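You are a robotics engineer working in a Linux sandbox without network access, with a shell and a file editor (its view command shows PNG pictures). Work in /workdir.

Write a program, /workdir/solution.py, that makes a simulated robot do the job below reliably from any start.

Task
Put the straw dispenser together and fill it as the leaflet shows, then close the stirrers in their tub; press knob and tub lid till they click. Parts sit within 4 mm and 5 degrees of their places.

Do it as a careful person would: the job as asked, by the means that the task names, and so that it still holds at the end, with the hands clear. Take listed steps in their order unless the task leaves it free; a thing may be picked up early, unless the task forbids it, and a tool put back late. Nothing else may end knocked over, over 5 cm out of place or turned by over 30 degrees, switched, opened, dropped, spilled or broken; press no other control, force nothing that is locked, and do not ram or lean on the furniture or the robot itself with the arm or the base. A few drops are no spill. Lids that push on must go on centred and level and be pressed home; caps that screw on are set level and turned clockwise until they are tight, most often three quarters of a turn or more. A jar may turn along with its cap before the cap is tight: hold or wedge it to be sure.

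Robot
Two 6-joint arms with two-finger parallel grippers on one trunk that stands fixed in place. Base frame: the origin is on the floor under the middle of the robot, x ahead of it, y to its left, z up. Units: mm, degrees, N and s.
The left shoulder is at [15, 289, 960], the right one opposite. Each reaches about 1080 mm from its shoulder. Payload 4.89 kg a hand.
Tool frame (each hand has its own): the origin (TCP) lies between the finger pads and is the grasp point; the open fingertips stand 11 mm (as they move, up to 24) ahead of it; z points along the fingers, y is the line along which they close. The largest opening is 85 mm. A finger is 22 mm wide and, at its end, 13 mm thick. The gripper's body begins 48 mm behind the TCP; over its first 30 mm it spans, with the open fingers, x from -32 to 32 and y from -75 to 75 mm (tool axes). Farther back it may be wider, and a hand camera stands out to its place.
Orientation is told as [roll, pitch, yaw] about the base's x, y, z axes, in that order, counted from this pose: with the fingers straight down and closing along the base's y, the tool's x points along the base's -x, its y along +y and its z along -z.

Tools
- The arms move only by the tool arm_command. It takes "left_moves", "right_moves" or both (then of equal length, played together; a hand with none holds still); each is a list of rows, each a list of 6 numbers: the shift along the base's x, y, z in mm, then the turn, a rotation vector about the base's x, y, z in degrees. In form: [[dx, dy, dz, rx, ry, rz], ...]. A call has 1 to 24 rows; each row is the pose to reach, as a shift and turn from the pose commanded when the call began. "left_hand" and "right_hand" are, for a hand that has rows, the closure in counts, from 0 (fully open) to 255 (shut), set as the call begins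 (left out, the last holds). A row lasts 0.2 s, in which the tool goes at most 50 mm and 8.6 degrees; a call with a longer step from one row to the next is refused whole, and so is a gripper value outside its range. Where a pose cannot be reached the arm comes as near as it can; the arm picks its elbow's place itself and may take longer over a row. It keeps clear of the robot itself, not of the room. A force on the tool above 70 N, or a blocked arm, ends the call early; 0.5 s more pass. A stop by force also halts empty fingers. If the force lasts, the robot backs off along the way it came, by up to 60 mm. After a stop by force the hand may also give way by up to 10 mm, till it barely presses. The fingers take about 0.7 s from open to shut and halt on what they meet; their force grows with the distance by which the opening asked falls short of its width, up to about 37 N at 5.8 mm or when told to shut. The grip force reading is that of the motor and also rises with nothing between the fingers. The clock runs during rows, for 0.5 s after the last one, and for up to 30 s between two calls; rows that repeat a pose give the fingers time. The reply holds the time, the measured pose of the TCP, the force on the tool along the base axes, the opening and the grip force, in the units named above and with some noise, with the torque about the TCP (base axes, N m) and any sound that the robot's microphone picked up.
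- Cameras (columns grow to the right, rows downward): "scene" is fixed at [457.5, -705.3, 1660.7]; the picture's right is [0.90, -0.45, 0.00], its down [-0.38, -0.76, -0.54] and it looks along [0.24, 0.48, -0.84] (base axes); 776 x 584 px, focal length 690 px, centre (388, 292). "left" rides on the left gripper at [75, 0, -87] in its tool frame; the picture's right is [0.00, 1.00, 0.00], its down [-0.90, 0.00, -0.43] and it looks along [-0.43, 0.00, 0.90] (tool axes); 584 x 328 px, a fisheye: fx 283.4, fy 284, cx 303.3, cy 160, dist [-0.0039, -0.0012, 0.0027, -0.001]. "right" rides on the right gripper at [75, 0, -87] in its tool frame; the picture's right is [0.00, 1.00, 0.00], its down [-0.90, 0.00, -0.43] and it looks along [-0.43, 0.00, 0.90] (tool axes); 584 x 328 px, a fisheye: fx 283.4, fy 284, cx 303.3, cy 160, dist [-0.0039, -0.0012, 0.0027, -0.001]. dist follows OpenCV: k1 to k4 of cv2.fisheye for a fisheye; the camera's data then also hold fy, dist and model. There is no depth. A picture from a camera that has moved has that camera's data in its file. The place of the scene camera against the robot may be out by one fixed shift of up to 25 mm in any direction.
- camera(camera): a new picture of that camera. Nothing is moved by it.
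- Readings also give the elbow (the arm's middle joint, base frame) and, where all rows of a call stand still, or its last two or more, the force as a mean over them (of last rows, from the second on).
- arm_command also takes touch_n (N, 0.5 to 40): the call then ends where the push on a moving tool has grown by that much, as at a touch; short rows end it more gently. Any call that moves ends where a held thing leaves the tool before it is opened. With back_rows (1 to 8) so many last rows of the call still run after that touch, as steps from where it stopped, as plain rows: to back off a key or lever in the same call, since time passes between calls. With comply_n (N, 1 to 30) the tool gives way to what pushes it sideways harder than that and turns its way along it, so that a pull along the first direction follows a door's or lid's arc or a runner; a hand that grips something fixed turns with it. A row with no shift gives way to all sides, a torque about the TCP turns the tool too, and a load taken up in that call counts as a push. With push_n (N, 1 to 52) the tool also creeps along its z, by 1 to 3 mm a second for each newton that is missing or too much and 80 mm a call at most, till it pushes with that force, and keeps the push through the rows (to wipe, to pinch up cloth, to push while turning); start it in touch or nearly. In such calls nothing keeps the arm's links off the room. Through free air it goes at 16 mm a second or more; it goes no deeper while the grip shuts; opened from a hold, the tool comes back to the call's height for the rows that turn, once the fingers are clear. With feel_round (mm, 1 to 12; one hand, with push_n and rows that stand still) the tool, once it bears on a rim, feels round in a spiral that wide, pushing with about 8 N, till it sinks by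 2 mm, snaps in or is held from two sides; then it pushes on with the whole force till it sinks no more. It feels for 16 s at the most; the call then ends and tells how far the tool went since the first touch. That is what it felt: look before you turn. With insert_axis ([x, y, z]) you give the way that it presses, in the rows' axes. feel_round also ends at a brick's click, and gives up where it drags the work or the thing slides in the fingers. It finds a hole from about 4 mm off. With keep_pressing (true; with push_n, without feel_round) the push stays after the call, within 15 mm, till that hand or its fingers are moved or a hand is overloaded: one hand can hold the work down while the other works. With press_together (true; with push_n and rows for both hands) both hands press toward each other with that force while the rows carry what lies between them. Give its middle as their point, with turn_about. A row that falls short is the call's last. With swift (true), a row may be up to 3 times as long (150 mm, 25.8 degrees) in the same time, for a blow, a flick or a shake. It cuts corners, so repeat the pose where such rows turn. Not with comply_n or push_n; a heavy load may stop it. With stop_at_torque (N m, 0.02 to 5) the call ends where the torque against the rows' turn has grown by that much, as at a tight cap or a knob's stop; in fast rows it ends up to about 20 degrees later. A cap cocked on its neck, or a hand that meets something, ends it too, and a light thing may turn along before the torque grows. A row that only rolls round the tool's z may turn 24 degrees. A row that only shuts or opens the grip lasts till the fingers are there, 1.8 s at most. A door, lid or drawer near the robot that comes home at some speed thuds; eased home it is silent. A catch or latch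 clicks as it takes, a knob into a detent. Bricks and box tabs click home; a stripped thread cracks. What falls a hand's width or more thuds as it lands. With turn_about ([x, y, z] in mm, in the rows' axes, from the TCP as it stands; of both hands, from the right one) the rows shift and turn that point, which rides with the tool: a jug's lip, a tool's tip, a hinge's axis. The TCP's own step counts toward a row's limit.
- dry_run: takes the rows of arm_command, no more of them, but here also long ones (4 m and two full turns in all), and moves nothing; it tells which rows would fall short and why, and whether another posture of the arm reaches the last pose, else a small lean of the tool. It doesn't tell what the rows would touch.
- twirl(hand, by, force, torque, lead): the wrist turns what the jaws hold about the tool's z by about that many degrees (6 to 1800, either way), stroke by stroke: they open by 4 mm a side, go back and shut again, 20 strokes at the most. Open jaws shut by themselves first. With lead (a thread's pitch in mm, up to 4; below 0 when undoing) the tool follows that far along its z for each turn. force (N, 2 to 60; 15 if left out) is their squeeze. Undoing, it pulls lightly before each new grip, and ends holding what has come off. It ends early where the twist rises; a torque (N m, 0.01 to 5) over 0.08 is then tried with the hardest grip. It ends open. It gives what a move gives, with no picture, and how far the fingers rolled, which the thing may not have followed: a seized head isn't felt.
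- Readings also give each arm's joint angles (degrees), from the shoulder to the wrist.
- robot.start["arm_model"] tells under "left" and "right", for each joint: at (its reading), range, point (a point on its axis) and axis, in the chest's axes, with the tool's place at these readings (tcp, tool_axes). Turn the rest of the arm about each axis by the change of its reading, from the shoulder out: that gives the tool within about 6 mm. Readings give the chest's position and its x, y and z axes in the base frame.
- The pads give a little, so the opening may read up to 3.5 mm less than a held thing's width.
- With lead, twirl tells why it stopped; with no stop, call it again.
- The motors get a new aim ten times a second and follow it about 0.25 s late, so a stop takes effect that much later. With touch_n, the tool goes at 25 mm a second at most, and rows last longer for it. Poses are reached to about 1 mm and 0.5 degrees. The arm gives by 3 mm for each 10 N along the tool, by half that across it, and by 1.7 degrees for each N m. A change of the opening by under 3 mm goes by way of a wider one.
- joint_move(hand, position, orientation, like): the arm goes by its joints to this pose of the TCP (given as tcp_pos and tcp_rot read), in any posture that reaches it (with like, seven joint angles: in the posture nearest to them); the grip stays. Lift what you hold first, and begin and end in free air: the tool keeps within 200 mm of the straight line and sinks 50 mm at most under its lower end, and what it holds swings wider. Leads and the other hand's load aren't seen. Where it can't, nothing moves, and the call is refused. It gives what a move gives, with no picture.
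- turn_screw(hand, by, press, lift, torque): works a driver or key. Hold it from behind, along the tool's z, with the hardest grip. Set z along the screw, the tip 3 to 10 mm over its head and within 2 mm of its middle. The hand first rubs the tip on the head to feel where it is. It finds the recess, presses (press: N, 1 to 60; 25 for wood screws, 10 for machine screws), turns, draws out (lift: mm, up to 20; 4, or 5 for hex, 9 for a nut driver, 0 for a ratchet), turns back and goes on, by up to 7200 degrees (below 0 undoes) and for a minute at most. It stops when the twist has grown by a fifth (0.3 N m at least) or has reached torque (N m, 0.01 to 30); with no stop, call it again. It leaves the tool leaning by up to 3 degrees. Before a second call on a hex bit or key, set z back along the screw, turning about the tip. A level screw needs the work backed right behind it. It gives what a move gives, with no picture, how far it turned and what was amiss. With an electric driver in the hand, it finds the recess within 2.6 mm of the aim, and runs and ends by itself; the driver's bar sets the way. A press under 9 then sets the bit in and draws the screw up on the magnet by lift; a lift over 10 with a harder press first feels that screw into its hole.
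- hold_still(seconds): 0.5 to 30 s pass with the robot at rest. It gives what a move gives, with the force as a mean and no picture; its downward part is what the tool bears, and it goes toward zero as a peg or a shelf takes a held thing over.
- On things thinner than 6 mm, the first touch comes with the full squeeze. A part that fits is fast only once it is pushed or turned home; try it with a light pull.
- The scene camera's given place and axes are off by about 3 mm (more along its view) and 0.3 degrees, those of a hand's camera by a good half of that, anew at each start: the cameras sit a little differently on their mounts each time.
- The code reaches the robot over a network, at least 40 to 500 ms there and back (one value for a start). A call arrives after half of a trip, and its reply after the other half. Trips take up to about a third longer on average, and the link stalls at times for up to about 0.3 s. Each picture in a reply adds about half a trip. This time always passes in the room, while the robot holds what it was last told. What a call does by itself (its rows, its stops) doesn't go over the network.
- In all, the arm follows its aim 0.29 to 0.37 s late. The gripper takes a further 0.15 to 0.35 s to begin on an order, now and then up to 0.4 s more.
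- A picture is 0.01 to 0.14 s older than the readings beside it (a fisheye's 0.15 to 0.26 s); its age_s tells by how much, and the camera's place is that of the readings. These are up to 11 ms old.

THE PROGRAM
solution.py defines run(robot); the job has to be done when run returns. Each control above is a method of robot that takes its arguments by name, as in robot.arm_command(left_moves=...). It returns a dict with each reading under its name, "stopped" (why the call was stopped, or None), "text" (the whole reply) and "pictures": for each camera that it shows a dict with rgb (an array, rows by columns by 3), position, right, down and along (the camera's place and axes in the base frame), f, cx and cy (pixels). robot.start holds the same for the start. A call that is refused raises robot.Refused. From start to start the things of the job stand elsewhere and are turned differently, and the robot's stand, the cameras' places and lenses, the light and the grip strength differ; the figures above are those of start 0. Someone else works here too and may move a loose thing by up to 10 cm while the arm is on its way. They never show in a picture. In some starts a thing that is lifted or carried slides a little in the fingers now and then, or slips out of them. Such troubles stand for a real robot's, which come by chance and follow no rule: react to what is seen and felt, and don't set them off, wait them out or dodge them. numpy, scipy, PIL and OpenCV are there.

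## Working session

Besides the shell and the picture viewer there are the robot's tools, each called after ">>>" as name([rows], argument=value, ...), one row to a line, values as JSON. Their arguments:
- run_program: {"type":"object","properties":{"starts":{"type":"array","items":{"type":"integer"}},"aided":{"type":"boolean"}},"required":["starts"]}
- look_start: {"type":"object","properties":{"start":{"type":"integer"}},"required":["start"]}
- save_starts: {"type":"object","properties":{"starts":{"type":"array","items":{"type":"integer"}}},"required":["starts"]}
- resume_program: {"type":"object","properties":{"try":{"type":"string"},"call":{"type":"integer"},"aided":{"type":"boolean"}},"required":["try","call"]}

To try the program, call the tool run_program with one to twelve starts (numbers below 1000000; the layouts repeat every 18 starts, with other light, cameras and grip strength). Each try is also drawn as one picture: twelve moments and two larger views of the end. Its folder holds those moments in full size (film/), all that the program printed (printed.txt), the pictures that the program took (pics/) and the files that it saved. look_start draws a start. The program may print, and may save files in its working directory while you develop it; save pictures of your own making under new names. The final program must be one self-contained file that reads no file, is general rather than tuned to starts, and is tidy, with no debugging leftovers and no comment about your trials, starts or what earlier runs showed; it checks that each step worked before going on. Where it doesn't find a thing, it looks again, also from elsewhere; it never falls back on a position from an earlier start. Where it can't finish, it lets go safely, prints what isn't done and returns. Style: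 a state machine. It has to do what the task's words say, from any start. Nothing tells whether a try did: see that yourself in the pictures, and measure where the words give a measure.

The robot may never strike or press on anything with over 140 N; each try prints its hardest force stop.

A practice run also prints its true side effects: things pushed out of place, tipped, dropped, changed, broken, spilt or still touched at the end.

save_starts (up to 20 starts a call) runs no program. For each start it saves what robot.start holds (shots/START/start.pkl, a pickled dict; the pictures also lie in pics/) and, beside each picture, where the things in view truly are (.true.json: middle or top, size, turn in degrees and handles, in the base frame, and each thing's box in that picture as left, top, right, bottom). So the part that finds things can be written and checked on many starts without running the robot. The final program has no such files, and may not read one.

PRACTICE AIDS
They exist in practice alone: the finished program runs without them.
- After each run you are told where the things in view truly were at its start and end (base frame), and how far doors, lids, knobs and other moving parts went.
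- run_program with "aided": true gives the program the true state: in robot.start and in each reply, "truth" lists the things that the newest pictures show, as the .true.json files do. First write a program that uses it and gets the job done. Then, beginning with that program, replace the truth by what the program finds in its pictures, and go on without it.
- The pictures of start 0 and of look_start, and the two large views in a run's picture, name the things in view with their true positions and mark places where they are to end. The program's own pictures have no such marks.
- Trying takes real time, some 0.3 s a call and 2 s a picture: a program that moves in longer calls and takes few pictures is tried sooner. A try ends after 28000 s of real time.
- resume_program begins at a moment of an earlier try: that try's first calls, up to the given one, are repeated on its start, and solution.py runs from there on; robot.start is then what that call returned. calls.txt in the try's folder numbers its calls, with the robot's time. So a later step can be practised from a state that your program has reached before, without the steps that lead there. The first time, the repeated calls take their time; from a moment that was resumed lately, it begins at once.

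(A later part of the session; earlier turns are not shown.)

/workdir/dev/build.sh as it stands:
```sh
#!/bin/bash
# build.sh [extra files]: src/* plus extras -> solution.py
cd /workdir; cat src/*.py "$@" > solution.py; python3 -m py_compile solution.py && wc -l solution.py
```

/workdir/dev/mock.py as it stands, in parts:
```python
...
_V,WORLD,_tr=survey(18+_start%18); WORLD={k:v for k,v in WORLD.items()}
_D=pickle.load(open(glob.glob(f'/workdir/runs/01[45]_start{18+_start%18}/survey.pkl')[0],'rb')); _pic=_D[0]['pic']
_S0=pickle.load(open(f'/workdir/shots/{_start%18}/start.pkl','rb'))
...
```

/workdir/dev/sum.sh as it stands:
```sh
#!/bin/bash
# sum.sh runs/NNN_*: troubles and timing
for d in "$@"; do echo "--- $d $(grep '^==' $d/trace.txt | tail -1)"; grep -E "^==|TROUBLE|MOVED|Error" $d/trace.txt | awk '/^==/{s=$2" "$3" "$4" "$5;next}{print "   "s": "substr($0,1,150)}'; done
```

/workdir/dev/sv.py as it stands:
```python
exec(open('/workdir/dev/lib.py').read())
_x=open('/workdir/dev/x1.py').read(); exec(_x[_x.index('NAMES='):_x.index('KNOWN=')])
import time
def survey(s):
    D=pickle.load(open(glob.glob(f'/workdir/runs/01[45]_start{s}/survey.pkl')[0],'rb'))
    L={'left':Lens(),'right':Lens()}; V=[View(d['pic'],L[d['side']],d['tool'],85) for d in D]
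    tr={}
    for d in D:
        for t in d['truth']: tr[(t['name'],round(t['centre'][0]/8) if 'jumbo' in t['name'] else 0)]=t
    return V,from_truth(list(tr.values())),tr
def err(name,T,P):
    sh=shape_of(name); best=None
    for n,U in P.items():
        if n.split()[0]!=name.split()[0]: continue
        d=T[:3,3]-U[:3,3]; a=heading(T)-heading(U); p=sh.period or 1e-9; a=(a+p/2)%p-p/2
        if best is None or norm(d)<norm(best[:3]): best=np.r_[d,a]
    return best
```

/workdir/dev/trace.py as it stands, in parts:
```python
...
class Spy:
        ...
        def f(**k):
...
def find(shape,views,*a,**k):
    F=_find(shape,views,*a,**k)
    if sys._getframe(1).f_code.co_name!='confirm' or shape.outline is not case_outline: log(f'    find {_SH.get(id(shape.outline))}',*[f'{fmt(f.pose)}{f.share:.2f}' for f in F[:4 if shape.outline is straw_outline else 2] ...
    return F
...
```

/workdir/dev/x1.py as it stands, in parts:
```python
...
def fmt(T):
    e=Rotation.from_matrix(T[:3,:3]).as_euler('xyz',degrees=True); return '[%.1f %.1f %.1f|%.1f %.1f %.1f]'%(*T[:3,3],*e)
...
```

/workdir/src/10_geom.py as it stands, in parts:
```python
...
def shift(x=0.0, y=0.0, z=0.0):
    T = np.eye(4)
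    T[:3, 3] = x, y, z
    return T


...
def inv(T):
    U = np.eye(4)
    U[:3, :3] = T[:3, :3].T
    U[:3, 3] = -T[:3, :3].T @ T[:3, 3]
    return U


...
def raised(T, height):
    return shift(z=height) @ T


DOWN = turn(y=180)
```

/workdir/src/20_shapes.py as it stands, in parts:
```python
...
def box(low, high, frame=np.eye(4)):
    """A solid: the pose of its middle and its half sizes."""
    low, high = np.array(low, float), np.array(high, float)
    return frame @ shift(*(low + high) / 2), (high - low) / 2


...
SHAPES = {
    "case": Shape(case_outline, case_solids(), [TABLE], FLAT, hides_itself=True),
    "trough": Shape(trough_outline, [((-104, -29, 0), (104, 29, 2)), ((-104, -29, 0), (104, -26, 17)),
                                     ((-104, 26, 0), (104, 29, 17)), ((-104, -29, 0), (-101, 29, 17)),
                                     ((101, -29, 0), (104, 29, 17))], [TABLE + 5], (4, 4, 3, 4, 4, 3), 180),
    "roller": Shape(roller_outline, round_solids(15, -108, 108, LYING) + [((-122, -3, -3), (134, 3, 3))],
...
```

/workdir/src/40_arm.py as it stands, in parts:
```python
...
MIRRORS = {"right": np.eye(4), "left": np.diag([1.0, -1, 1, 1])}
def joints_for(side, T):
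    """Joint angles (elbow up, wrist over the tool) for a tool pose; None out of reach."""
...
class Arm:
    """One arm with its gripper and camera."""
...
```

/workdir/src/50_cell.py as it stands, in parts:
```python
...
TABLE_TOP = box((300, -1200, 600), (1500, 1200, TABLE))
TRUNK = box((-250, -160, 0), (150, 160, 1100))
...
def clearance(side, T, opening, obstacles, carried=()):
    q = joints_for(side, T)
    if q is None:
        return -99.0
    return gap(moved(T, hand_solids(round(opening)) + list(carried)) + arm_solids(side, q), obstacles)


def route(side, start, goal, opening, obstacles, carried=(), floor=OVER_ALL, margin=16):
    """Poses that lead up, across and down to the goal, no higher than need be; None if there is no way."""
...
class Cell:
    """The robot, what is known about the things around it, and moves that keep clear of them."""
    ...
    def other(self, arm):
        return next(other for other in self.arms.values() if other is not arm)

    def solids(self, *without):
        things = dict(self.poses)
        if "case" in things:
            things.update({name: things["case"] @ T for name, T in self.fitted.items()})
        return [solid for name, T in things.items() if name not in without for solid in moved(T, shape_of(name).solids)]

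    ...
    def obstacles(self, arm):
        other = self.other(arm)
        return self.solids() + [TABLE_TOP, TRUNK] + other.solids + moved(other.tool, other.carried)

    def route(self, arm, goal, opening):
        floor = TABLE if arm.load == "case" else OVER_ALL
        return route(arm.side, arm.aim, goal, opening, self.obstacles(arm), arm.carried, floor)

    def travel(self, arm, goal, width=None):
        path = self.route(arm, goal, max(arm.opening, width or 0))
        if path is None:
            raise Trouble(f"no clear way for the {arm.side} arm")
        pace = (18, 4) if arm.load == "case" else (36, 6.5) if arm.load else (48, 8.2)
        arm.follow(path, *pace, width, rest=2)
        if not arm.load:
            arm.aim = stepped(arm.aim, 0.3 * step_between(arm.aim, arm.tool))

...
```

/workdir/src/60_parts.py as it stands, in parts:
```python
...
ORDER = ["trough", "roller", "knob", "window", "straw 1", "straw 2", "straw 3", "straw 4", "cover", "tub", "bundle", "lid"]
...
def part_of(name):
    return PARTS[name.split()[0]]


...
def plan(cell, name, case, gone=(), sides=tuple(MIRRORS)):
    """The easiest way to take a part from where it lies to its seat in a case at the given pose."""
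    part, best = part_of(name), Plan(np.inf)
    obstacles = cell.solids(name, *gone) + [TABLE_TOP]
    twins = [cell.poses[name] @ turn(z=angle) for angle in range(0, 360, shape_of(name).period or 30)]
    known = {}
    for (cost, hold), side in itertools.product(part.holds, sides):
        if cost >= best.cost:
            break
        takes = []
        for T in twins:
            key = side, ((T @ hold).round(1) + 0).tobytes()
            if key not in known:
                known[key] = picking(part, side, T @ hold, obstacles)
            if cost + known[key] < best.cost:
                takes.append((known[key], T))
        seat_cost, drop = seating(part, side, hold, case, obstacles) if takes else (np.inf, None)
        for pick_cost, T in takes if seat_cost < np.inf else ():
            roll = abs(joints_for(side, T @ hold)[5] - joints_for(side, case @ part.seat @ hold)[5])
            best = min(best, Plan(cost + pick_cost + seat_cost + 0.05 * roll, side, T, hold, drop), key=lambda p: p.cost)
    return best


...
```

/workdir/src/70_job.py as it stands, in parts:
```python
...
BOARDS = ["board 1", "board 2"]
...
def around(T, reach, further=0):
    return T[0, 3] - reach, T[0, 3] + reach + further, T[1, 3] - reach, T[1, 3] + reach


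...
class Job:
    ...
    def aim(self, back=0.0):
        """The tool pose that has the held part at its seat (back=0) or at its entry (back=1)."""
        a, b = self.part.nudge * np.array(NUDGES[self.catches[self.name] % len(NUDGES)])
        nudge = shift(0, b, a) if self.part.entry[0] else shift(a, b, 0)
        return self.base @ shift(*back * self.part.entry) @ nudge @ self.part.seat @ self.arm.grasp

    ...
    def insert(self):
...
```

View /workdir/start0/pics/000_scene.png

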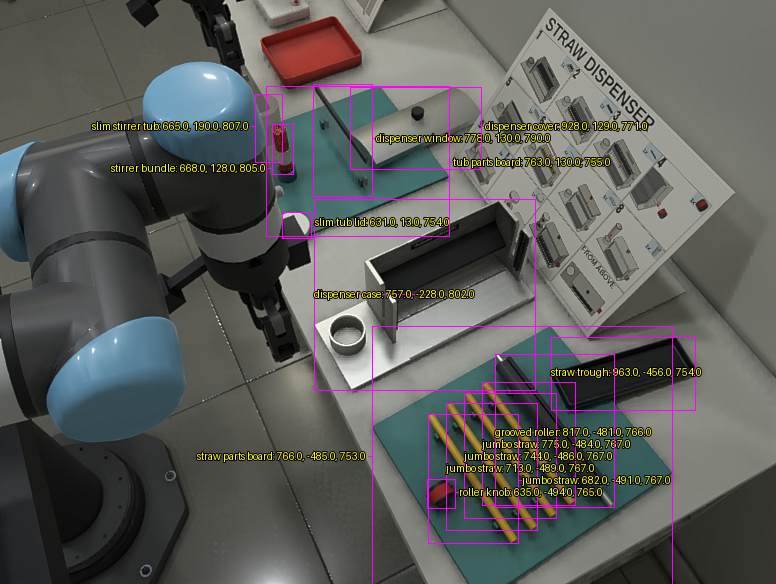

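```bash
cd /workdir && sed -n '/^NAMES=/,/^KNOWN=/p' dev/x1.py; cat > dev/q.py <<'E'
exec(open('/workdir/dev/sv.py').read())
for s in range(18,36):
    V,W,tr=survey(s); print(s%18,len(W),[n for n in ORDER+['case','leaflet']+BOARDS if n not in W],fmt(W['case']),fmt(W['leaflet']) if 'leaflet' in W else '')
print(sorted(k[0] for k in tr))
E
python3 dev/q.py; tail -30 /tmp/mock4/trace.txt | cut -c1-170
```

```text
NAMES={'dispenser case':'case','straw trough':'trough','grooved roller':'roller','roller knob':'knob','dispenser window':'window','dispenser cover':'cover','slim stirrer tub':'tub','stirrer bundle':'bundle','slim tub lid':'lid','straw parts board':'board 1','tub parts board':'board 2','dispenser leaflet':'leaflet'}
def fmt(T):
    e=Rotation.from_matrix(T[:3,:3]).as_euler('xyz',degrees=True); return '[%.1f %.1f %.1f|%.1f %.1f %.1f]'%(*T[:3,3],*e)
def from_truth(truth):
    P={}; k=0
    for t in sorted(truth,key=lambda t:t['centre'][0]):
        n=NAMES.get(t['name']); c=t['centre']; T=shift(*c)@turn(z=t['yaw'])
        if t['name']=='jumbo straw': k+=1; P['straw %d'%k]=T@turn(z=90)
        elif n=='case': P[n]=T@shift(43.75,0.7,740-c[2])
        elif n=='roller': P[n]=T@turn(z=-90)@shift(-6,0,0.5)
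        elif n=='knob': P[n]=T@turn(z=-90)
        elif n=='leaflet': P[n]=T@turn(z=90)@shift(-96,0,740-c[2])
        elif n and 'board' in n: P[n]=T@turn(z=90)@shift(z=740-c[2])
        elif n: P[n]=T@shift(z=-t['size'][2]/2)
    return P
KNOWN=('tcp_pos','tcp_rot','ft_force','wrist_torque','opening','finger_force','joint angles','elbow','chest','joints allow','mean','truth')
0 16 [] [800.7 -225.0 740.0|0.0 0.0 3.0] [955.0 -171.0 740.0|0.0 0.0 0.0]
1 15 ['leaflet'] [841.1 9.7 740.0|0.0 0.0 40.0] 
2 15 ['leaflet'] [769.8 -47.7 740.0|0.0 0.0 150.0] 
3 16 [] [729.2 -96.3 740.0|0.0 0.0 158.0] [969.0 -92.0 740.0|0.0 0.0 0.0]
4 16 [] [576.7 -74.0 740.0|0.0 0.0 -173.0] [814.0 -135.0 740.0|0.0 0.0 0.0]
5 16 [] [673.1 -136.7 740.0|0.0 0.0 -164.0] [914.0 -120.0 740.0|0.0 0.0 0.0]
6 16 [] [768.2 -63.7 740.0|0.0 0.0 -92.0] [974.0 -40.0 740.0|0.0 0.0 0.0]
7 16 [] [762.0 -192.9 740.0|0.0 0.0 -28.0] [914.0 -170.0 740.0|0.0 0.0 0.0]
8 16 [] [709.4 -1.6 740.0|0.0 0.0 -15.0] [864.0 -20.0 740.0|0.0 0.0 0.0]
9 16 [] [759.5 -17.7 740.0|0.0 0.0 -89.0] [961.1 50.0 740.0|0.0 0.0 -3.0]
10 16 [] [738.7 -61.8 740.0|0.0 0.0 -90.0] [970.0 -31.3 740.0|0.0 0.0 -1.0]
11 16 [] [652.9 -71.0 740.0|0.0 0.0 34.0] [814.1 -14.4 740.0|0.0 0.0 2.0]
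12 16 [] [756.6 -64.4 740.0|0.0 0.0 -98.0] [908.0 -8.7 740.0|0.0 0.0 1.0]
13 16 [] [620.3 -110.0 740.0|0.0 0.0 -54.0] [823.0 -22.3 740.0|0.0 0.0 -1.0]
14 16 [] [676.7 24.2 740.0|0.0 0.0 156.0] [927.0 -4.0 740.0|0.0 0.0 0.0]
15 16 [] [696.3 -112.4 740.0|0.0 0.0 -84.0] [809.0 -58.7 740.0|0.0 0.0 1.0]
16 16 [] [724.3 -50.2 740.0|0.0 0.0 -178.0] [961.0 -14.3 740.0|0.0 0.0 -1.0]
17 16 [] [731.3 -47.2 740.0|0.0 0.0 178.0] [964.0 -70.0 740.0|0.0 0.0 0.0]
['dispenser case', 'dispenser cover', 'dispenser leaflet', 'dispenser window', 'grooved roller', 'jumbo straw', 'jumbo straw', 'jumbo straw', 'jumbo straw', 'roller knob', 'scrap tray', 'slim stirrer tub', 'slim tub lid', 'stirrer bundle', 'straw parts board', 'straw trough', 'tub parts board']
== carry tub n286 t497 cpu35
!! TROUBLE no clear way for the left arm
== recover tub n286 t497 cpu39
== carry tub n286 t497 cpu39
!! TROUBLE no clear way for the left arm
== recover tub n286 t497 cpu42
== carry tub n286 t497 cpu42
!! TROUBLE no clear way for the left arm
== recover tub n286 t497 cpu44
== carry tub n286 t497 cpu44
!! TROUBLE no clear way for the left arm
== recover tub n286 t497 cpu48
== carry tub n286 t497 cpu48
!! TROUBLE no clear way for the left arm
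== recover tub n286 t497 cpu51
== carry tub n286 t497 cpu51
!! TROUBLE no clear way for the left arm
== recover tub n286 t497 cpu54
== carry tub n286 t497 cpu54
!! TROUBLE no clear way for the left arm
== recover tub n286 t497 cpu58
== carry tub n286 t497 cpu58
!! TROUBLE no clear way for the left arm
== recover tub n286 t497 cpu61
== carry tub n286 t497 cpu61
!! TROUBLE no clear way for the left arm
== recover tub n286 t497 cpu64
== carry tub n286 t497 cpu64
!! TROUBLE no clear way for the left arm
== give_up tub n286 t497 cpu67
```

```bash
cd /workdir && cat > dev/q.py <<'E'
exec(open('/workdir/dev/sv.py').read())
for s in (19,20):
    V,W,tr=survey(s); m=(W['board 1']+W['board 2'])/2
    print(fmt(W['board 1']),fmt(W['board 2']),[(fmt(f.pose),round(f.share,2)) for f in find(SHAPES['leaflet'],V,around(shift(x=290)@m,170),[],3,range(-10,11))])
def load(f):
    n,name,D,pl,side,poses,fitted,A=pickle.load(open(f,'rb'))
    class R: start={}
    cell=Cell.__new__(Cell); cell.readings={}; cell.poses=poses; cell.fitted=fitted
    for h in MIRRORS:
        T=A[h][0]; cell.readings.update({h+'_tcp_pos':T[:3,3].tolist(),h+'_tcp_rot':Rotation.from_matrix((T@inv(DOWN))[:3,:3]).as_euler('xyz',degrees=True).tolist(),h+'_opening':part_of(A[h][1]).width if A[h][1] else 85,h+'_joint angles':np.insert(joints_for(h,T),2,0).tolist()})
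    cell.arms={h:Arm(cell,h) for h in MIRRORS}
    for h,a in cell.arms.items(): a.aim,a.load,a.grasp=A[h][:3]
    return cell,cell.arms[side]
cell,arm=load('/tmp/mock4/state_286.pkl')
p=part_of('tub'); goal=cell.poses['case']@shift(*p.entry)@p.seat@arm.grasp
print(fmt(arm.aim@DOWN),joints_for(arm.side,arm.aim),fmt(goal@DOWN),joints_for(arm.side,goal),fmt(cell.other(arm).aim@DOWN))
for nm,T in(('start',arm.aim),('goal',goal)):
    print(nm,[(k,round(clearance(arm.side,T,50,o,arm.carried),1)) for k,o in (('things',cell.solids()),('trunk',[TRUNK]),('other',cell.other(arm).solids))])
for h in range(0,200,20):
    print(h,[round(clearance(arm.side,raised(T,h),50,cell.obstacles(arm),arm.carried),1) for T in(arm.aim,goal)])
E
python3 dev/q.py
```

```text
[814.0 -350.0 740.0|0.0 0.0 -2.0] [824.0 318.0 740.0|0.0 0.0 7.0] [('[1024.9 -1.3 740.0|-0.0 -0.0 -0.3]', np.float64(0.89)), ('[1175.8 -21.0 740.0|-0.0 -0.0 -0.2]', np.float64(0.65)), ('[673.0 -450.8 740.0|-0.0 0.0 2.8]', np.float64(0.2))]
[833.0 -391.0 740.0|0.0 0.0 0.0] [829.0 261.0 740.0|0.0 0.0 3.0] [('[1018.8 -69.5 740.0|-0.0 -0.0 -0.6]', np.float64(0.86)), ('[1165.8 -41.2 740.0|-0.0 -0.0 -1.3]', np.float64(0.7)), ('[680.4 -498.6 740.0|0.0 -0.0 5.9]', np.float64(0.3))]
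[470.0 311.0 894.1|0.0 -0.0 -130.0] [  -3.52   -0.04  129.46  129.42   90.   -133.52] [750.0 -65.8 901.1|0.0 0.0 -173.0] [  26.02   54.57   44.73   99.29   90.   -146.98] [480.0 -480.0 1060.0|0.0 -0.0 45.0]
start [('things', np.float64(30.0)), ('trunk', np.float64(30.0)), ('other', np.float64(30.0))]
goal [('things', np.float64(13.0)), ('trunk', np.float64(-2.8)), ('other', np.float64(30.0))]
0 [np.float64(30.0), np.float64(-2.8)]
20 [np.float64(30.0), np.float64(-2.8)]
40 [np.float64(30.0), np.float64(-2.8)]
60 [np.float64(30.0), np.float64(-2.8)]
80 [np.float64(30.0), np.float64(-2.8)]
100 [np.float64(30.0), np.float64(-2.8)]
120 [np.float64(30.0), np.float64(-2.8)]
140 [np.float64(30.0), np.float64(-2.8)]
160 [np.float64(30.0), -99.0]
180 [np.float64(30.0), -99.0]
```

```bash
cd /workdir && sed -i 's/^TRUNK = .*/TRUNK = box((-250, -130, 0), (100, 130, 1100))/' src/50_cell.py && sed -i "s/^_D=pickle/WORLD.setdefault('leaflet',shift(1022,-1 if _start%18==1 else -69,740))\n_D=pickle/" dev/mock.py && cat > dev/mockall.sh <<'E'
#!/bin/bash
cd /workdir; export OMP_NUM_THREADS=1 OPENBLAS_NUM_THREADS=1
seq 0 17 | xargs -P 2 -I{} sh -c "python3 dev/mock.py {} $* 2>&1 | uniq -c | tail -6 | cut -c1-150"
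E
chmod +x dev/mockall.sh; timeout 570 dev/mockall.sh
```

```text
      1 The dispenser is put together and filled, and the stirrer tub is closed.
      1 start 1 cpu 41 == finish end n311 t541 cpu41 unwatched 0
     14 tub, carry: no clear way for the right arm
      1 Not done: tub, bundle, lid
      1 start 0 cpu 63 == give_up tub n258 t455 cpu63 unwatched 0
      1 The dispenser is put together and filled, and the stirrer tub is closed.
      1 start 2 cpu 36 == finish end n310 t536 cpu36 unwatched 0
      1 The dispenser is put together and filled, and the stirrer tub is closed.
      1 start 3 cpu 38 == finish end n311 t544 cpu38 unwatched 0
      1 The dispenser is put together and filled, and the stirrer tub is closed.
      1 start 4 cpu 30 == finish end n295 t521 cpu30 unwatched 0
      1 The dispenser is put together and filled, and the stirrer tub is closed.
      1 start 6 cpu 24 == finish end n290 t501 cpu25 unwatched 0
     14 tub, carry: no clear way for the right arm
      1 Not done: tub, bundle, lid
      1 start 5 cpu 47 == give_up tub n237 t415 cpu47 unwatched 0
      1 The dispenser is put together and filled, and the stirrer tub is closed.
      1 start 7 cpu 27 == finish end n291 t510 cpu27 unwatched 0
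      1 The dispenser is put together and filled, and the stirrer tub is closed.
      1 start 9 cpu 26 == finish end n290 t497 cpu26 unwatched 0
      1 The dispenser is put together and filled, and the stirrer tub is closed.
      1 start 8 cpu 44 == finish end n315 t551 cpu44 unwatched 0
      1 The dispenser is put together and filled, and the stirrer tub is closed.
      1 start 10 cpu 23 == finish end n290 t501 cpu23 unwatched 0
     14 knob, carry: no clear way for the right arm
      1 Not done: knob, window, straw 1, straw 2, straw 3, straw 4, cover, tub, bundle, lid
      1 start 11 cpu 32 == give_up knob n91 t158 cpu33 unwatched 0
      1 The dispenser is put together and filled, and the stirrer tub is closed.
      1 start 12 cpu 23 == finish end n290 t498 cpu24 unwatched 0
      1 The dispenser is put together and filled, and the stirrer tub is closed.
      1 start 13 cpu 29 == finish end n290 t492 cpu29 unwatched 0
      1 The dispenser is put together and filled, and the stirrer tub is closed.
      1 start 14 cpu 31 == finish end n293 t498 cpu31 unwatched 0
      1 The dispenser is put together and filled, and the stirrer tub is closed.
      1 start 15 cpu 37 == finish end n292 t513 cpu38 unwatched 0
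      1 The dispenser is put together and filled, and the stirrer tub is closed.
      1 start 16 cpu 52 == finish end n311 t536 cpu52 unwatched 0
      1 The dispenser is put together and filled, and the stirrer tub is closed.
      1 start 17 cpu 40 == finish end n310 t531 cpu42 unwatched 0
```

```bash
cd /workdir && cat >> dev/lib.py <<'E'
def load(f):
    n,name,D,pl,side,poses,fitted,A=pickle.load(open(f,'rb'))
    cell=Cell.__new__(Cell); cell.readings={}; cell.poses=poses; cell.fitted=fitted
    for h in MIRRORS:
        T=A[h][0]; cell.readings.update({h+'_tcp_pos':T[:3,3].tolist(),h+'_tcp_rot':Rotation.from_matrix((T@inv(DOWN))[:3,:3]).as_euler('xyz',degrees=True).tolist(),h+'_opening':part_of(A[h][1]).width if A[h][1] else 85,h+'_joint angles':np.insert(joints_for(h,T),2,0).tolist()})
    cell.arms={h:Arm(cell,h) for h in MIRRORS}
    for h,a in cell.arms.items(): a.aim,a.load,a.grasp=A[h][:3]
    return cell,cell.arms[side]
E
cat > dev/q.py <<'E'
exec(open('/workdir/dev/lib.py').read())
for f in ('/tmp/mock0/state_258.pkl','/tmp/mock5/state_237.pkl','/tmp/mock11/state_91.pkl'):
    cell,arm=load(f)
    p=part_of(arm.load); goal=cell.poses['case']@shift(*p.entry)@p.seat@arm.grasp
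    print(fmt(arm.aim@DOWN),joints_for(arm.side,arm.aim),fmt(goal@DOWN),joints_for(arm.side,goal),fmt(cell.other(arm).aim@DOWN))
    for nm,T in(('start',arm.aim),('goal',goal)):
        print(nm,[(k,int(clearance(arm.side,T,p.width,o,arm.carried))) for k,o in (('things',cell.solids()),('trunk',[TRUNK]),('other',cell.other(arm).solids))])
    print([[int(clearance(arm.side,raised(T,h),p.width,cell.obstacles(arm),arm.carried)) for h in range(0,200,20)] for T in(arm.aim,goal)])
    for m in (16,12,8,4): print(m,route(arm.side,arm.aim,goal,p.width,cell.obstacles(arm),arm.carried,margin=m) is not None,end=' ')
    print()
E
python3 dev/q.py
```

```text
[665.0 190.0 894.1|0.0 -0.0 -118.0] [ 36.26  57.85  39.49  97.34  90.   154.26] [867.0 -97.1 901.1|0.0 -0.0 -136.0] [ 12.94  59.97  34.37  94.34  90.   148.94] [480.0 480.0 1060.0|-0.0 -0.0 -46.0]
start [('things', 21), ('trunk', 13), ('other', 30)]
goal [('things', 13), ('trunk', 30), ('other', 30)]
[[13, 13, 13, 13, 13, 13, 13, -99, -99, -99], [13, 27, 27, 30, 30, -99, -99, -99, -99, -99]]
16 False 12 True 8 True 4 True 
[603.5 320.9 893.8|0.0 -15.0 37.0] [ 45.96  59.64  41.06 115.53  92.31   8.66] [841.3 -102.0 900.8|-0.0 -15.0 16.0] [ 12.76  46.51  65.   126.49  89.16  -3.13] [480.0 480.0 1060.0|0.0 -0.0 -74.0]
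start [('things', 30), ('trunk', -24), ('other', 30)]
goal [('things', 13), ('trunk', 30), ('other', 30)]
[[-24, -24, -24, -24, -24, -24, -24, -24, -99, -99], [13, 27, 27, 30, 30, 30, 30, 30, 30, 30]]
16 False 12 False 8 False 4 False 
[478.2 -414.1 819.4|0.0 12.0 -88.0] [-24.53   9.02 134.27 137.86  79.28  62.96] [788.1 20.3 805.4|-0.0 12.0 34.0] [ 22.77  71.33  23.58  83.13  92.32 -10.99] [480.0 480.0 1060.0|0.0 0.0 -15.0]
start [('things', 22), ('trunk', 30), ('other', 30)]
goal [('things', 10), ('trunk', 30), ('other', 30)]
[[22, 30, 30, 30, 30, 30, 30, 30, 30, 30], [10, 10, 24, -99, -99, -99, -99, -99, -99, -99]]
16 False 12 False 8 True 4 True 
```

```bash
cd /workdir && python3 - <<'E'
import re
p='src/50_cell.py'; s=open(p).read()
s=s.replace('''        return route(arm.side, arm.aim, goal, opening, self.obstacles(arm), arm.carried, floor)
''','''        return route(arm.side, arm.aim, goal, opening, self.obstacles(arm), arm.carried, floor, margin)
''').replace("def route(self, arm, goal, opening):","def route(self, arm, goal, opening, margin=16):")
s=s.replace('''        path = self.route(arm, goal, max(arm.opening, width or 0))
        if path is None:
            raise''','''        opening = max(arm.opening, width or 0)
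        path = self.route(arm, goal, opening) or self.route(arm, goal, opening, margin=6)
        if path is None:
            raise''')
s=s.replace("TRUNK = box((-250, -130, 0), (100, 130, 1100))","TRUNK = box((-250, -130, 0), (100, 130, 1100))\nROOM = [TABLE_TOP, TRUNK]").replace("[TABLE_TOP, TRUNK] + other","ROOM + other")
open(p,'w').write(s)
p='src/60_parts.py'; s=open(p).read()
s=s.replace("+ [TABLE_TOP]","+ ROOM")
open(p,'w').write(s)
E
export OMP_NUM_THREADS=1 OPENBLAS_NUM_THREADS=1; echo 0 5 11 4 | xargs -n1 -P2 sh -c 'python3 dev/mock.py $0 2>&1 | uniq -c | tail -4'; python3 dev/mock.py 7 slip:window catch:knob move:lid:300 move:case:200 slip:straw mute:zz 2>&1 | tail; dev/build.sh dev/trace.py
```

```text
      1 The dispenser is put together and filled, and the stirrer tub is closed.
      1 start 5 cpu 28 == finish end n289 t509 cpu28 unwatched 0
      1 The dispenser is put together and filled, and the stirrer tub is closed.
      1 start 0 cpu 48 == finish end n311 t552 cpu48 unwatched 0
      1 The dispenser is put together and filled, and the stirrer tub is closed.
      1 start 11 cpu 31 == finish end n296 t508 cpu32 unwatched 0
      1 The dispenser is put together and filled, and the stirrer tub is closed.
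      1 start 4 cpu 30 == finish end n295 t521 cpu31 unwatched 0
knob, insert: it caught 19.2 mm short of its seat
   mock: moved case
window, carry: the right arm was stopped: the held thing left the tool
   mock: moved lid
lid, locate: the lid has moved
The dispenser is put together and filled, and the stirrer tub is closed.
start 7 cpu 34 == finish end n366 t607 cpu34 unwatched 0
1559 solution.py
```

>>> run_program(starts=[19,31,40,41,42,43], aided=true)

```text
start 19: the program ran to its end; ended at 696 s after 330 calls; force stops 0; side effects: none; picture: runs/021_start19/film.png
truly, at the start (base frame, mm): dispenser case middle [808.0, -19.0, 802.0], turned 40.0 degrees; jumbo straw middle [823.0, -350.0, 767.0], turned 178.0 degrees; jumbo straw middle [792.0, -349.0, 767.0], turned 178.0 degrees; jumbo straw middle [761.0, -348.0, 767.0], turned 178.0 degrees; jumbo straw middle [730.0, -347.0, 767.0], turned 178.0 degrees; straw trough middle [987.0, -363.0, 755.0], turned 75.0 degrees; grooved roller middle [865.0, -351.0, 766.0], turned -2.0 degrees; dispenser window middle [839.0, 319.0, 790.0], turned -83.0 degrees; dispenser cover middle [928.0, 330.0, 771.0], turned -83.0 degrees; slim stirrer tub middle [740.0, 412.0, 807.0], turned 20.0 degrees; stirrer bundle middle [729.0, 307.0, 805.0], turned -83.0 degrees; roller knob middle [683.0, -346.0, 765.0], turned -2.0 degrees; slim tub lid middle [702.0, 190.0, 754.0], turned -178.0 degrees; tub parts board middle [824.0, 318.0, 755.0], turned -83.0 degrees; straw parts board middle [814.0, -350.0, 753.0], turned -92.0 degrees; scrap tray middle [885.0, 560.0, 755.0], turned -90.0 degrees
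truly, at the end (base frame, mm): dispenser case middle [760.0, -14.0, 802.0], turned -91.0 degrees; jumbo straw middle [749.0, -57.0, 801.0], turned 179.0 degrees; jumbo straw middle [763.0, -56.0, 795.0], turned -1.0 degrees; jumbo straw middle [773.0, -55.0, 800.0], turned -1.0 degrees; straw trough middle [729.0, -56.0, 756.0], turned 89.0 degrees; grooved roller middle [760.0, -62.0, 784.0], turned 179.0 degrees; dispenser window middle [743.0, -56.0, 822.0], turned -91.0 degrees; dispenser cover middle [775.0, -58.0, 877.0], turned -91.0 degrees; slim stirrer tub middle [777.0, 117.0, 807.0], turned -11.0 degrees; roller knob middle [757.0, -189.0, 785.0], turned -1.0 degrees; slim tub lid middle [777.0, 117.0, 865.0], turned -179.0 degrees
roller, insert: it caught 54.8 mm short of its seat
The dispenser is put together and filled, and the stirrer tub is closed.

start 31: the program ran to its end; ended at 1219 s after 462 calls; force stops 0; side effects: none; picture: runs/021_start31/film.png
truly, at the start (base frame, mm): dispenser case middle [594.0, -75.0, 802.0], turned -54.0 degrees; jumbo straw middle [634.0, -395.0, 767.0], turned -180.0 degrees; jumbo straw middle [603.0, -395.0, 767.0], turned -180.0 degrees; jumbo straw middle [572.0, -395.0, 767.0], turned -180.0 degrees; jumbo straw middle [541.0, -395.0, 767.0], turned -180.0 degrees; straw trough middle [747.0, -395.0, 756.0], turned -90.0 degrees; grooved roller middle [676.0, -395.0, 766.0], turned 0.0 degrees; dispenser window middle [640.0, 255.0, 790.0], turned -90.0 degrees; dispenser cover middle [734.0, 239.0, 771.0], turned 81.0 degrees; slim stirrer tub middle [551.0, 358.0, 807.0], turned 158.0 degrees; stirrer bundle middle [530.0, 255.0, 805.0], turned -90.0 degrees; roller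 knob middle [494.0, -395.0, 765.0], turned 0.0 degrees; slim tub lid middle [530.0, 167.0, 754.0], turned -90.0 degrees; tub parts board middle [625.0, 255.0, 755.0], turned -90.0 degrees; straw parts board middle [625.0, -395.0, 753.0], turned -90.0 degrees
truly, at the end (base frame, mm): dispenser case middle [594.0, -75.0, 802.0], turned -54.0 degrees; jumbo straw middle [634.0, -395.0, 767.0], turned -180.0 degrees; jumbo straw middle [603.0, -395.0, 767.0], turned -180.0 degrees; jumbo straw middle [572.0, -395.0, 767.0], turned -180.0 degrees; jumbo straw middle [541.0, -395.0, 767.0], turned -180.0 degrees; straw trough middle [594.0, -126.0, 756.0], turned 126.0 degrees; grooved roller middle [623.0, -114.0, 784.0], turned -144.0 degrees; dispenser window middle [640.0, 255.0, 790.0], turned -90.0 degrees; dispenser cover middle [734.0, 239.0, 771.0], turned 81.0 degrees; slim stirrer tub middle [551.0, 358.0, 807.0], turned 158.0 degrees; stirrer bundle middle [530.0, 255.0, 805.0], turned -90.0 degrees; roller knob middle [501.0, -322.0, 763.0], turned -9.0 degrees; slim tub lid middle [530.0, 167.0, 754.0], turned -90.0 degrees; straw parts board middle [625.0, -395.0, 753.0], turned -90.0 degrees; scrap tray middle [685.0, 510.0, 755.0], turned -90.0 degrees; fresh cartridge middle [690.0, 718.0, 825.0], turned -90.0 degrees
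roller, insert: it caught 38.8 mm short of its seat
knob, pick: it is not where it was
knob, choose: no hand can take it to its seat
knob, choose: no hand can take it to its seat
knob, choose: no hand can take it to its seat
knob, choose: no hand can take it to its seat
knob, choose: no hand can take it to its seat
knob, choose: no hand can take it to its seat
knob, choose: no hand can take it to its seat
knob, choose: no hand can take it to its seat
knob, choose: no hand can take it to its seat
knob, choose: no hand can take it to its seat
knob, choose: no hand can take it to its seat
knob, choose: no hand can take it to its seat
knob, choose: no hand can take it to its seat
Not done: knob, window, straw 1, straw 2, straw 3, straw 4, cover, tub, bundle, lid

start 40: the program ran to its end; ended at 1404 s after 679 calls; force stops 0; side effects: none; picture: runs/021_start40/film.png
truly, at the start (base frame, mm): dispenser case middle [620.0, -68.0, 802.0], turned -173.0 degrees; jumbo straw middle [639.0, -456.0, 767.0], turned 179.0 degrees; jumbo straw middle [608.0, -455.0, 767.0], turned 179.0 degrees; jumbo straw middle [577.0, -455.0, 767.0], turned 179.0 degrees; jumbo straw middle [546.0, -454.0, 767.0], turned 179.0 degrees; straw trough middle [825.0, -518.0, 754.0], turned -160.0 degrees; grooved roller middle [681.0, -457.0, 766.0], turned -1.0 degrees; dispenser window middle [640.0, 205.0, 790.0], turned -90.0 degrees; dispenser cover middle [787.0, 230.0, 771.0], turned 128.0 degrees; slim stirrer tub middle [470.0, 311.0, 807.0], turned -160.0 degrees; stirrer bundle middle [530.0, 205.0, 805.0], turned -90.0 degrees; roller knob middle [499.0, -453.0, 765.0], turned -1.0 degrees; slim tub lid middle [462.0, 137.0, 753.0], turned 111.0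 degrees; straw parts board middle [630.0, -456.0, 753.0], turned -91.0 degrees; tub parts board middle [625.0, 205.0, 755.0], turned -90.0 degrees
truly, at the end (base frame, mm): dispenser case middle [620.0, -68.0, 802.0], turned -173.0 degrees; straw trough middle [573.0, -43.0, 756.0], turned 7.0 degrees; grooved roller middle [572.0, -74.0, 784.0], turned 97.0 degrees; dispenser cover middle [580.0, -87.0, 877.0], turned -173.0 degrees; slim stirrer tub middle [751.0, -66.0, 807.0], turned 177.0 degrees; stirrer bundle middle [751.0, -67.0, 809.0], turned -109.0 degrees; roller knob middle [447.0, -89.0, 785.0], turned -83.0 degrees; slim tub lid middle [462.0, 137.0, 753.0], turned 111.0 degrees; dispenser leaflet middle [910.0, -135.0, 873.0], turned -90.0 degrees; tub parts board middle [625.0, 205.0, 755.0], turned -90.0 degrees; straw parts board middle [631.0, -456.0, 753.0], turned -91.0 degrees
roller, insert: it caught 45.0 mm short of its seat
roller, insert: it caught 51.1 mm short of its seat
bundle, check: it is not to be seen at its place
bundle, survey: the case is not to be seen
bundle, survey: the bundle is not to be seen
bundle, survey: the bundle is not to be seen
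bundle, survey: the bundle is not to be seen
bundle, survey: the bundle is not to be seen
bundle, survey: the case is not to be seen
bundle, survey: the bundle is not to be seen
bundle, survey: the bundle is not to be seen
bundle, survey: the case is not to be seen
bundle, survey: the bundle is not to be seen
bundle, survey: the bundle is not to be seen
bundle, survey: the bundle is not to be seen
bundle, survey: the bundle is not to be seen
Not done: bundle, lid

start 41: the program ran to its end; ended at 672 s after 317 calls; force stops 0; side effects: none; picture: runs/021_start41/film.png
truly, at the start (base frame, mm): dispenser case middle [715.0, -124.0, 802.0], turned -164.0 degrees; jumbo straw middle [717.0, -437.0, 767.0], turned 177.0 degrees; jumbo straw middle [686.0, -435.0, 767.0], turned 177.0 degrees; jumbo straw middle [655.0, -434.0, 767.0], turned 177.0 degrees; jumbo straw middle [624.0, -432.0, 767.0], turned 177.0 degrees; straw trough middle [927.0, -408.0, 754.0], turned 170.0 degrees; grooved roller middle [759.0, -440.0, 766.0], turned -3.0 degrees; dispenser window middle [741.0, 200.0, 790.0], turned -89.0 degrees; dispenser cover middle [905.0, 235.0, 768.0], turned -90.0 degrees; slim stirrer tub middle [605.0, 322.0, 807.0], turned -53.0 degrees; stirrer bundle middle [631.0, 198.0, 805.0], turned -89.0 degrees; roller knob middle [577.0, -429.0, 765.0], turned -3.0 degrees; slim tub lid middle [557.0, 56.0, 750.0], turned -57.0 degrees; straw parts board middle [708.0, -437.0, 753.0], turned -93.0 degrees; tub parts board middle [726.0, 200.0, 755.0], turned -89.0 degrees
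truly, at the end (base frame, mm): dispenser case middle [715.0, -124.0, 802.0], turned -164.0 degrees; jumbo straw middle [670.0, -127.0, 801.0], turned 106.0 degrees; jumbo straw middle [680.0, -157.0, 805.0], turned 106.0 degrees; jumbo straw middle [679.0, -149.0, 800.0], turned -74.0 degrees; jumbo straw middle [674.0, -140.0, 795.0], turned 107.0 degrees; straw trough middle [664.0, -108.0, 756.0], turned -164.0 degrees; grooved roller middle [669.0, -139.0, 784.0], turned 107.0 degrees; dispenser window middle [670.0, -120.0, 822.0], turned -164.0 degrees; dispenser cover middle [678.0, -151.0, 877.0], turned -163.0 degrees; slim stirrer tub middle [844.0, -101.0, 807.0], turned -96.0 degrees; stirrer bundle middle [844.0, -103.0, 809.0], turned -98.0 degrees; roller knob middle [548.0, -175.0, 785.0], turned -73.0 degrees; slim tub lid middle [844.0, -101.0, 865.0], turned -70.0 degrees; straw parts board middle [708.0, -437.0, 753.0], turned -93.0 degrees; fresh cartridge middle [790.0, 668.0, 825.0], turned -90.0 degrees; scrap tray middle [785.0, 460.0, 755.0], turned -90.0 degrees
The dispenser is put together and filled, and the stirrer tub is closed.

start 42: the program ran to its end; ended at 798 s after 332 calls; force stops 0; side effects: none; picture: runs/021_start42/film.png
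truly, at the start (base frame, mm): dispenser case middle [769.0, -20.0, 802.0], turned -92.0 degrees; jumbo straw middle [774.0, -353.0, 767.0], turned -179.0 degrees; jumbo straw middle [743.0, -354.0, 767.0], turned -179.0 degrees; jumbo straw middle [712.0, -354.0, 767.0], turned -179.0 degrees; jumbo straw middle [681.0, -355.0, 767.0], turned -179.0 degrees; straw trough middle [940.0, -403.0, 755.0], turned 62.0 degrees; grooved roller middle [817.0, -352.0, 766.0], turned 1.0 degrees; dispenser window middle [795.0, 306.0, 790.0], turned -89.0 degrees; dispenser cover middle [964.0, 306.0, 770.0], turned 171.0 degrees; slim stirrer tub middle [653.0, 429.0, 807.0], turned 38.0 degrees; stirrer bundle middle [685.0, 304.0, 805.0], turned -89.0 degrees; roller knob middle [635.0, -356.0, 765.0], turned 1.0 degrees; slim tub lid middle [631.0, 185.0, 752.0], turned -20.0 degrees; tub parts board middle [780.0, 306.0, 755.0], turned -89.0 degrees; straw parts board middle [766.0, -353.0, 753.0], turned -89.0 degrees
truly, at the end (base frame, mm): dispenser case middle [769.0, -20.0, 802.0], turned -92.0 degrees; jumbo straw middle [758.0, -64.0, 802.0], turned 178.0 degrees; jumbo straw middle [782.0, -62.0, 800.0], turned -2.0 degrees; jumbo straw middle [774.0, -64.0, 793.0], turned -2.0 degrees; straw trough middle [739.0, -65.0, 758.0], turned 87.0 degrees; grooved roller middle [768.0, -69.0, 785.0], turned 178.0 degrees; dispenser window middle [752.0, -63.0, 822.0], turned -92.0 degrees; dispenser cover middle [784.0, -63.0, 877.0], turned 88.0 degrees; slim stirrer tub middle [787.0, 110.0, 807.0], turned 7.0 degrees; stirrer bundle middle [786.0, 109.0, 809.0], turned -97.0 degrees; roller knob middle [765.0, -195.0, 785.0], turned -2.0 degrees; slim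 tub lid middle [787.0, 110.0, 865.0], turned 9.0 degrees; straw parts board middle [766.0, -353.0, 753.0], turned -89.0 degrees
trough, insert: it caught 89.6 mm short of its seat
trough, insert: it caught 106.2 mm short of its seat
trough, insert: it caught 93.8 mm short of its seat
The dispenser is put together and filled, and the stirrer tub is closed.

start 43: the program ran to its end; ended at 673 s after 310 calls; force stops 0; side effects: none; picture: runs/021_start43/film.png
truly, at the start (base frame, mm): dispenser case middle [723.0, -173.0, 802.0], turned -28.0 degrees; jumbo straw middle [740.0, -489.0, 767.0], turned -177.0 degrees; jumbo straw middle [709.0, -490.0, 767.0], turned -177.0 degrees; jumbo straw middle [678.0, -492.0, 767.0], turned -177.0 degrees; jumbo straw middle [647.0, -493.0, 767.0], turned -177.0 degrees; straw trough middle [922.0, -541.0, 755.0], turned 45.0 degrees; grooved roller middle [782.0, -487.0, 766.0], turned 3.0 degrees; dispenser window middle [740.0, 155.0, 790.0], turned -90.0 degrees; dispenser cover middle [830.0, 155.0, 771.0], turned -90.0 degrees; slim stirrer tub middle [574.0, 284.0, 807.0], turned 101.0 degrees; stirrer bundle middle [630.0, 155.0, 805.0], turned -90.0 degrees; roller knob middle [600.0, -496.0, 765.0], turned 3.0 degrees; slim tub lid middle [559.0, 133.0, 753.0], turned -27.0 degrees; tub parts board middle [725.0, 155.0, 755.0], turned -90.0 degrees
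truly, at the end (base frame, mm): dispenser case middle [723.0, -173.0, 802.0], turned -28.0 degrees; jumbo straw middle [757.0, -203.0, 802.0], turned -118.0 degrees; jumbo straw middle [763.0, -191.0, 795.0], turned 62.0 degrees; jumbo straw middle [772.0, -175.0, 805.0], turned -118.0 degrees; jumbo straw middle [768.0, -182.0, 800.0], turned 62.0 degrees; straw trough middle [745.0, -219.0, 756.0], turned 152.0 degrees; grooved roller middle [766.0, -195.0, 784.0], turned -118.0 degrees; dispenser window middle [754.0, -208.0, 822.0], turned -28.0 degrees; dispenser cover middle [769.0, -181.0, 877.0], turned -28.0 degrees; slim stirrer tub middle [613.0, -100.0, 807.0], turned 67.0 degrees; stirrer bundle middle [615.0, -101.0, 809.0], turned -122.0 degrees; roller knob middle [878.0, -254.0, 785.0], turned 62.0 degrees; slim tub lid middle [613.0, -100.0, 865.0], turned -55.0 degrees; straw parts board middle [731.0, -489.0, 753.0], turned -87.0 degrees; fresh cartridge middle [790.0, 618.0, 825.0], turned -90.0 degrees; filter hood middle [790.0, 655.0, 839.0], turned -90.0 degrees
The dispenser is put together and filled, and the stirrer tub is closed.
```

```bash
cd /workdir; dev/sum.sh runs/021_* | uniq -c -f5 | cut -c1-170 | head -50; grep -h " check " runs/021_*/trace.txt | grep -v "==" | sort | awk '{printf "%s; ", $0} NR%2==0{print ""}' | sed 's/check //g' | cut -c1-170; grep -h "^check" runs/021_*/trace.txt | sort | sed 's/check //' | paste - - | cut -c1-170
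```

```text
      1 --- runs/021_start19 == finish end n328 t687 cpu133
      1    check case n50 t128:   52 pic right  MOVED dispenser case [-48.   5.   0.] T-lying [-0.2  0.5  9.2] yaw -0 tilt 7
      1    insert roller n98 t232: !! TROUBLE it caught 54.8 mm short of its seat
      1 --- runs/021_start31 == give_up knob n462 t1219 cpu1228
      1    insert roller n77 t205: !! TROUBLE it caught 38.8 mm short of its seat
      1    pick knob n96 t246: !! TROUBLE it is not where it was
     13    choose knob n126 t300: !! TROUBLE no hand can take it to its seat
      1 --- runs/021_start40 == give_up bundle n679 t1404 cpu314
      1    insert roller n78 t191: !! TROUBLE it caught 45.0 mm short of its seat
      1    insert roller n85 t202: !! TROUBLE it caught 51.1 mm short of its seat
      1    check bundle n308 t662: !! TROUBLE it is not to be seen at its place
      1    survey bundle n315 t675: !! TROUBLE the case is not to be seen
      4    survey bundle n343 t719: !! TROUBLE the bundle is not to be seen
      1    survey bundle n455 t950: !! TROUBLE the case is not to be seen
      2    survey bundle n483 t1006: !! TROUBLE the bundle is not to be seen
      1    survey bundle n539 t1118: !! TROUBLE the case is not to be seen
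      4    survey bundle n567 t1173: !! TROUBLE the bundle is not to be seen
      1 --- runs/021_start41 == finish end n315 t663 cpu116
      1 --- runs/021_start42 == finish end n330 t787 cpu121
      1    insert trough n51 t146: !! TROUBLE it caught 89.6 mm short of its seat
      1    insert trough n57 t157: !! TROUBLE it caught 106.2 mm short of its seat
      1    insert trough n63 t168: !! TROUBLE it caught 93.8 mm short of its seat
      1 --- runs/021_start43 == finish end n308 t664 cpu118
      1    survey trough n0 t0:   3 pic right  MOVED fresh cartridge [ 0. 74.  0.]
      1    survey trough n0 t0:   5 pic right  MOVED fresh cartridge [  0. -74.   0.]
bundle [-0.0 -0.0 -0.0|-0.0 0.0 -0.0] 0.0	bundle [-0.0 0.2 -0.2|-0.2 0.2 -0.0] 0.71
bundle [-0.0 1.1 -0.4|-0.4 0.0 -0.0] 0.91	bundle [-2.4 2.3 -0.1|-3.4 -2.7 0.1] 0.27
bundle [0.0 0.0 0.0|-0.0 0.0 -0.0] 0.0	bundle [0.0 0.0 0.0|-0.0 0.0 0.0] 0.0
bundle [0.0 0.0 0.0|-0.0 0.0 0.0] 0.0	bundle [0.9 0.1 -1.0|0.2 0.3 0.0] 0.59
bundle [2.0 3.6 -1.4|1.9 -1.0 -0.0] 0.74	cover [-0.1 -0.5 0.3|-0.5 -0.1 -0.1] 0.68
cover [-0.7 0.1 0.3|0.8 -0.1 -0.2] 0.68	cover [0.3 0.8 0.1|2.0 -0.2 0.0] 0.76
cover [1.4 -0.6 -0.4|1.8 0.2 -0.2] 0.69	cover [2.0 1.0 0.0|1.4 0.0 -0.2] 0.83
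knob [-0.0 0.6 0.7|-0.0 -0.2 0.6] 0.89	knob [-0.1 -0.8 0.1|0.0 -0.4 -0.2] 0.84
knob [0.1 0.1 -0.1|-0.0 -0.4 0.5] 0.64	knob [0.1 0.3 0.1|-0.0 -0.1 0.0] 0.79
knob [0.4 0.8 -0.3|0.0 0.5 0.2] 0.89	lid [-1.1 0.4 -1.0|0.6 -0.7 -0.0] 0.74
lid [-1.2 0.3 -2.1|0.6 1.1 0.0] 0.92	lid [-1.4 -0.3 -1.7|-0.1 -1.3 0.0] 0.72
lid [-1.7 0.4 -1.7|0.7 -0.5 -0.0] 0.82	roller [-0.2 0.7 -2.8|0.0 0.4 0.1] 0.52
roller [-0.6 -0.1 1.5|0.0 -0.3 -0.4] 0.52	roller [-0.8 3.8 2.2|0.0 -0.1 -0.1] 0.45
roller [-5.7 -7.2 9.9|0.0 1.1 0.4] 0.61	roller [0.0 0.0 1.5|0.0 -0.5 -0.4] 0.43
roller [0.0 0.2 -0.6|0.0 -0.2 -0.2] 0.5	roller [0.2 -0.5 -0.5|0.0 -0.2 -0.1] 0.54
straw 1 [-0.1 -0.8 -1.0|0.0 0.1 1.2] 0.14	straw 1 [-1.0 2.6 -3.5|-0.0 1.1 -0.1] 0.97
straw 1 [0.0 -6.7 -8.3|0.0 -0.7 -0.5] 0.77	straw 1 [0.2 -1.9 0.1|-0.0 -0.0 0.5] 0.27
straw 1 [0.4 -7.9 -7.5|-0.0 0.8 -0.1] 0.77	straw 1 [0.7 2.5 -4.9|-0.0 1.3 -0.0] 0.97
straw 1 [1.7 1.6 -3.7|-0.0 0.8 -0.1] 0.91	straw 2 [-1.0 2.0 -2.1|-0.0 -0.4 0.2] 0.95
straw 2 [-1.2 12.1 0.1|-0.0 0.3 0.0] 0.95	straw 2 [-1.5 1.6 -1.4|0.0 -0.4 -0.1] 0.95
straw 2 [-1.8 11.7 -0.2|0.0 -0.2 -0.0] 0.85	straw 2 [3.8 12.0 -2.1|-0.0 0.5 0.3] 0.82
straw 3 [-0.2 -3.3 -2.8|-0.0 -0.7 0.1] 0.82	straw 3 [-0.2 12.2 0.1|0.0 -0.3 -0.1] 0.6
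straw 3 [-4.2 11.7 -0.9|0.0 -0.3 -0.2] 0.88	straw 3 [0.7 5.0 0.9|-0.0 0.1 0.2] 0.07
straw 3 [1.3 11.6 1.0|0.0 0.6 0.1] 0.66	straw 3 [1.7 12.0 -0.4|-0.0 -0.1 0.3] 0.7
straw 4 [-0.1 -3.4 -1.0|-0.0 -0.2 0.1] 0.8	straw 4 [-0.6 -1.1 -0.5|-0.0 -0.2 0.4] 0.26
straw 4 [-1.5 3.9 11.2|-0.0 -7.3 0.1] 0.7	straw 4 [0.8 -0.3 -1.2|0.0 0.4 0.1] 0.45
straw 4 [0.8 -21.3 -2.4|-0.0 0.8 -0.2] 0.97	straw 4 [1.5 4.1 -1.0|0.0 -0.8 -0.3] 0.65
trough [-0.3 -0.3 0.3|-1.0 0.1 0.1] 0.93	trough [-0.7 -0.4 -0.4|1.0 0.1 0.3] 0.83
trough [-1.8 -1.2 -0.2|0.6 0.6 0.1] 0.89	trough [0.7 0.3 -1.0|-0.2 -0.9 -0.8] 0.92
trough [0.8 -0.1 -0.5|1.0 -0.3 -1.1] 0.89	trough [1.0 -1.0 0.1|0.2 -0.4 -0.8] 0.97
tub [-0.3 -0.2 -1.4|0.1 0.3 0.0] 0.85	tub [-1.2 0.5 -1.5|0.4 0.6 0.0] 0.74
tub [-1.7 -0.0 -1.6|-0.1 0.6 -0.0] 0.88	tub [-2.2 0.0 -0.6|-0.1 0.9 -0.0] 0.82
tub [0.3 0.9 -0.3|0.6 0.1 0.0] 0.72	window [-4.0 -2.3 5.6|-6.3 -0.2 0.0] 0.84
window [0.0 0.1 -0.1|0.0 -0.3 -0.3] 0.54	window [0.1 -0.2 -1.2|-0.2 -0.2 0.2] 0.78
window [0.1 -0.3 -0.9|-0.1 -0.1 0.1] 0.77	window [0.1 0.3 -0.4|0.4 -0.1 0.0] 0.6
window [0.4 -0.0 -1.2|-0.3 0.0 -0.1] 0.63	
```

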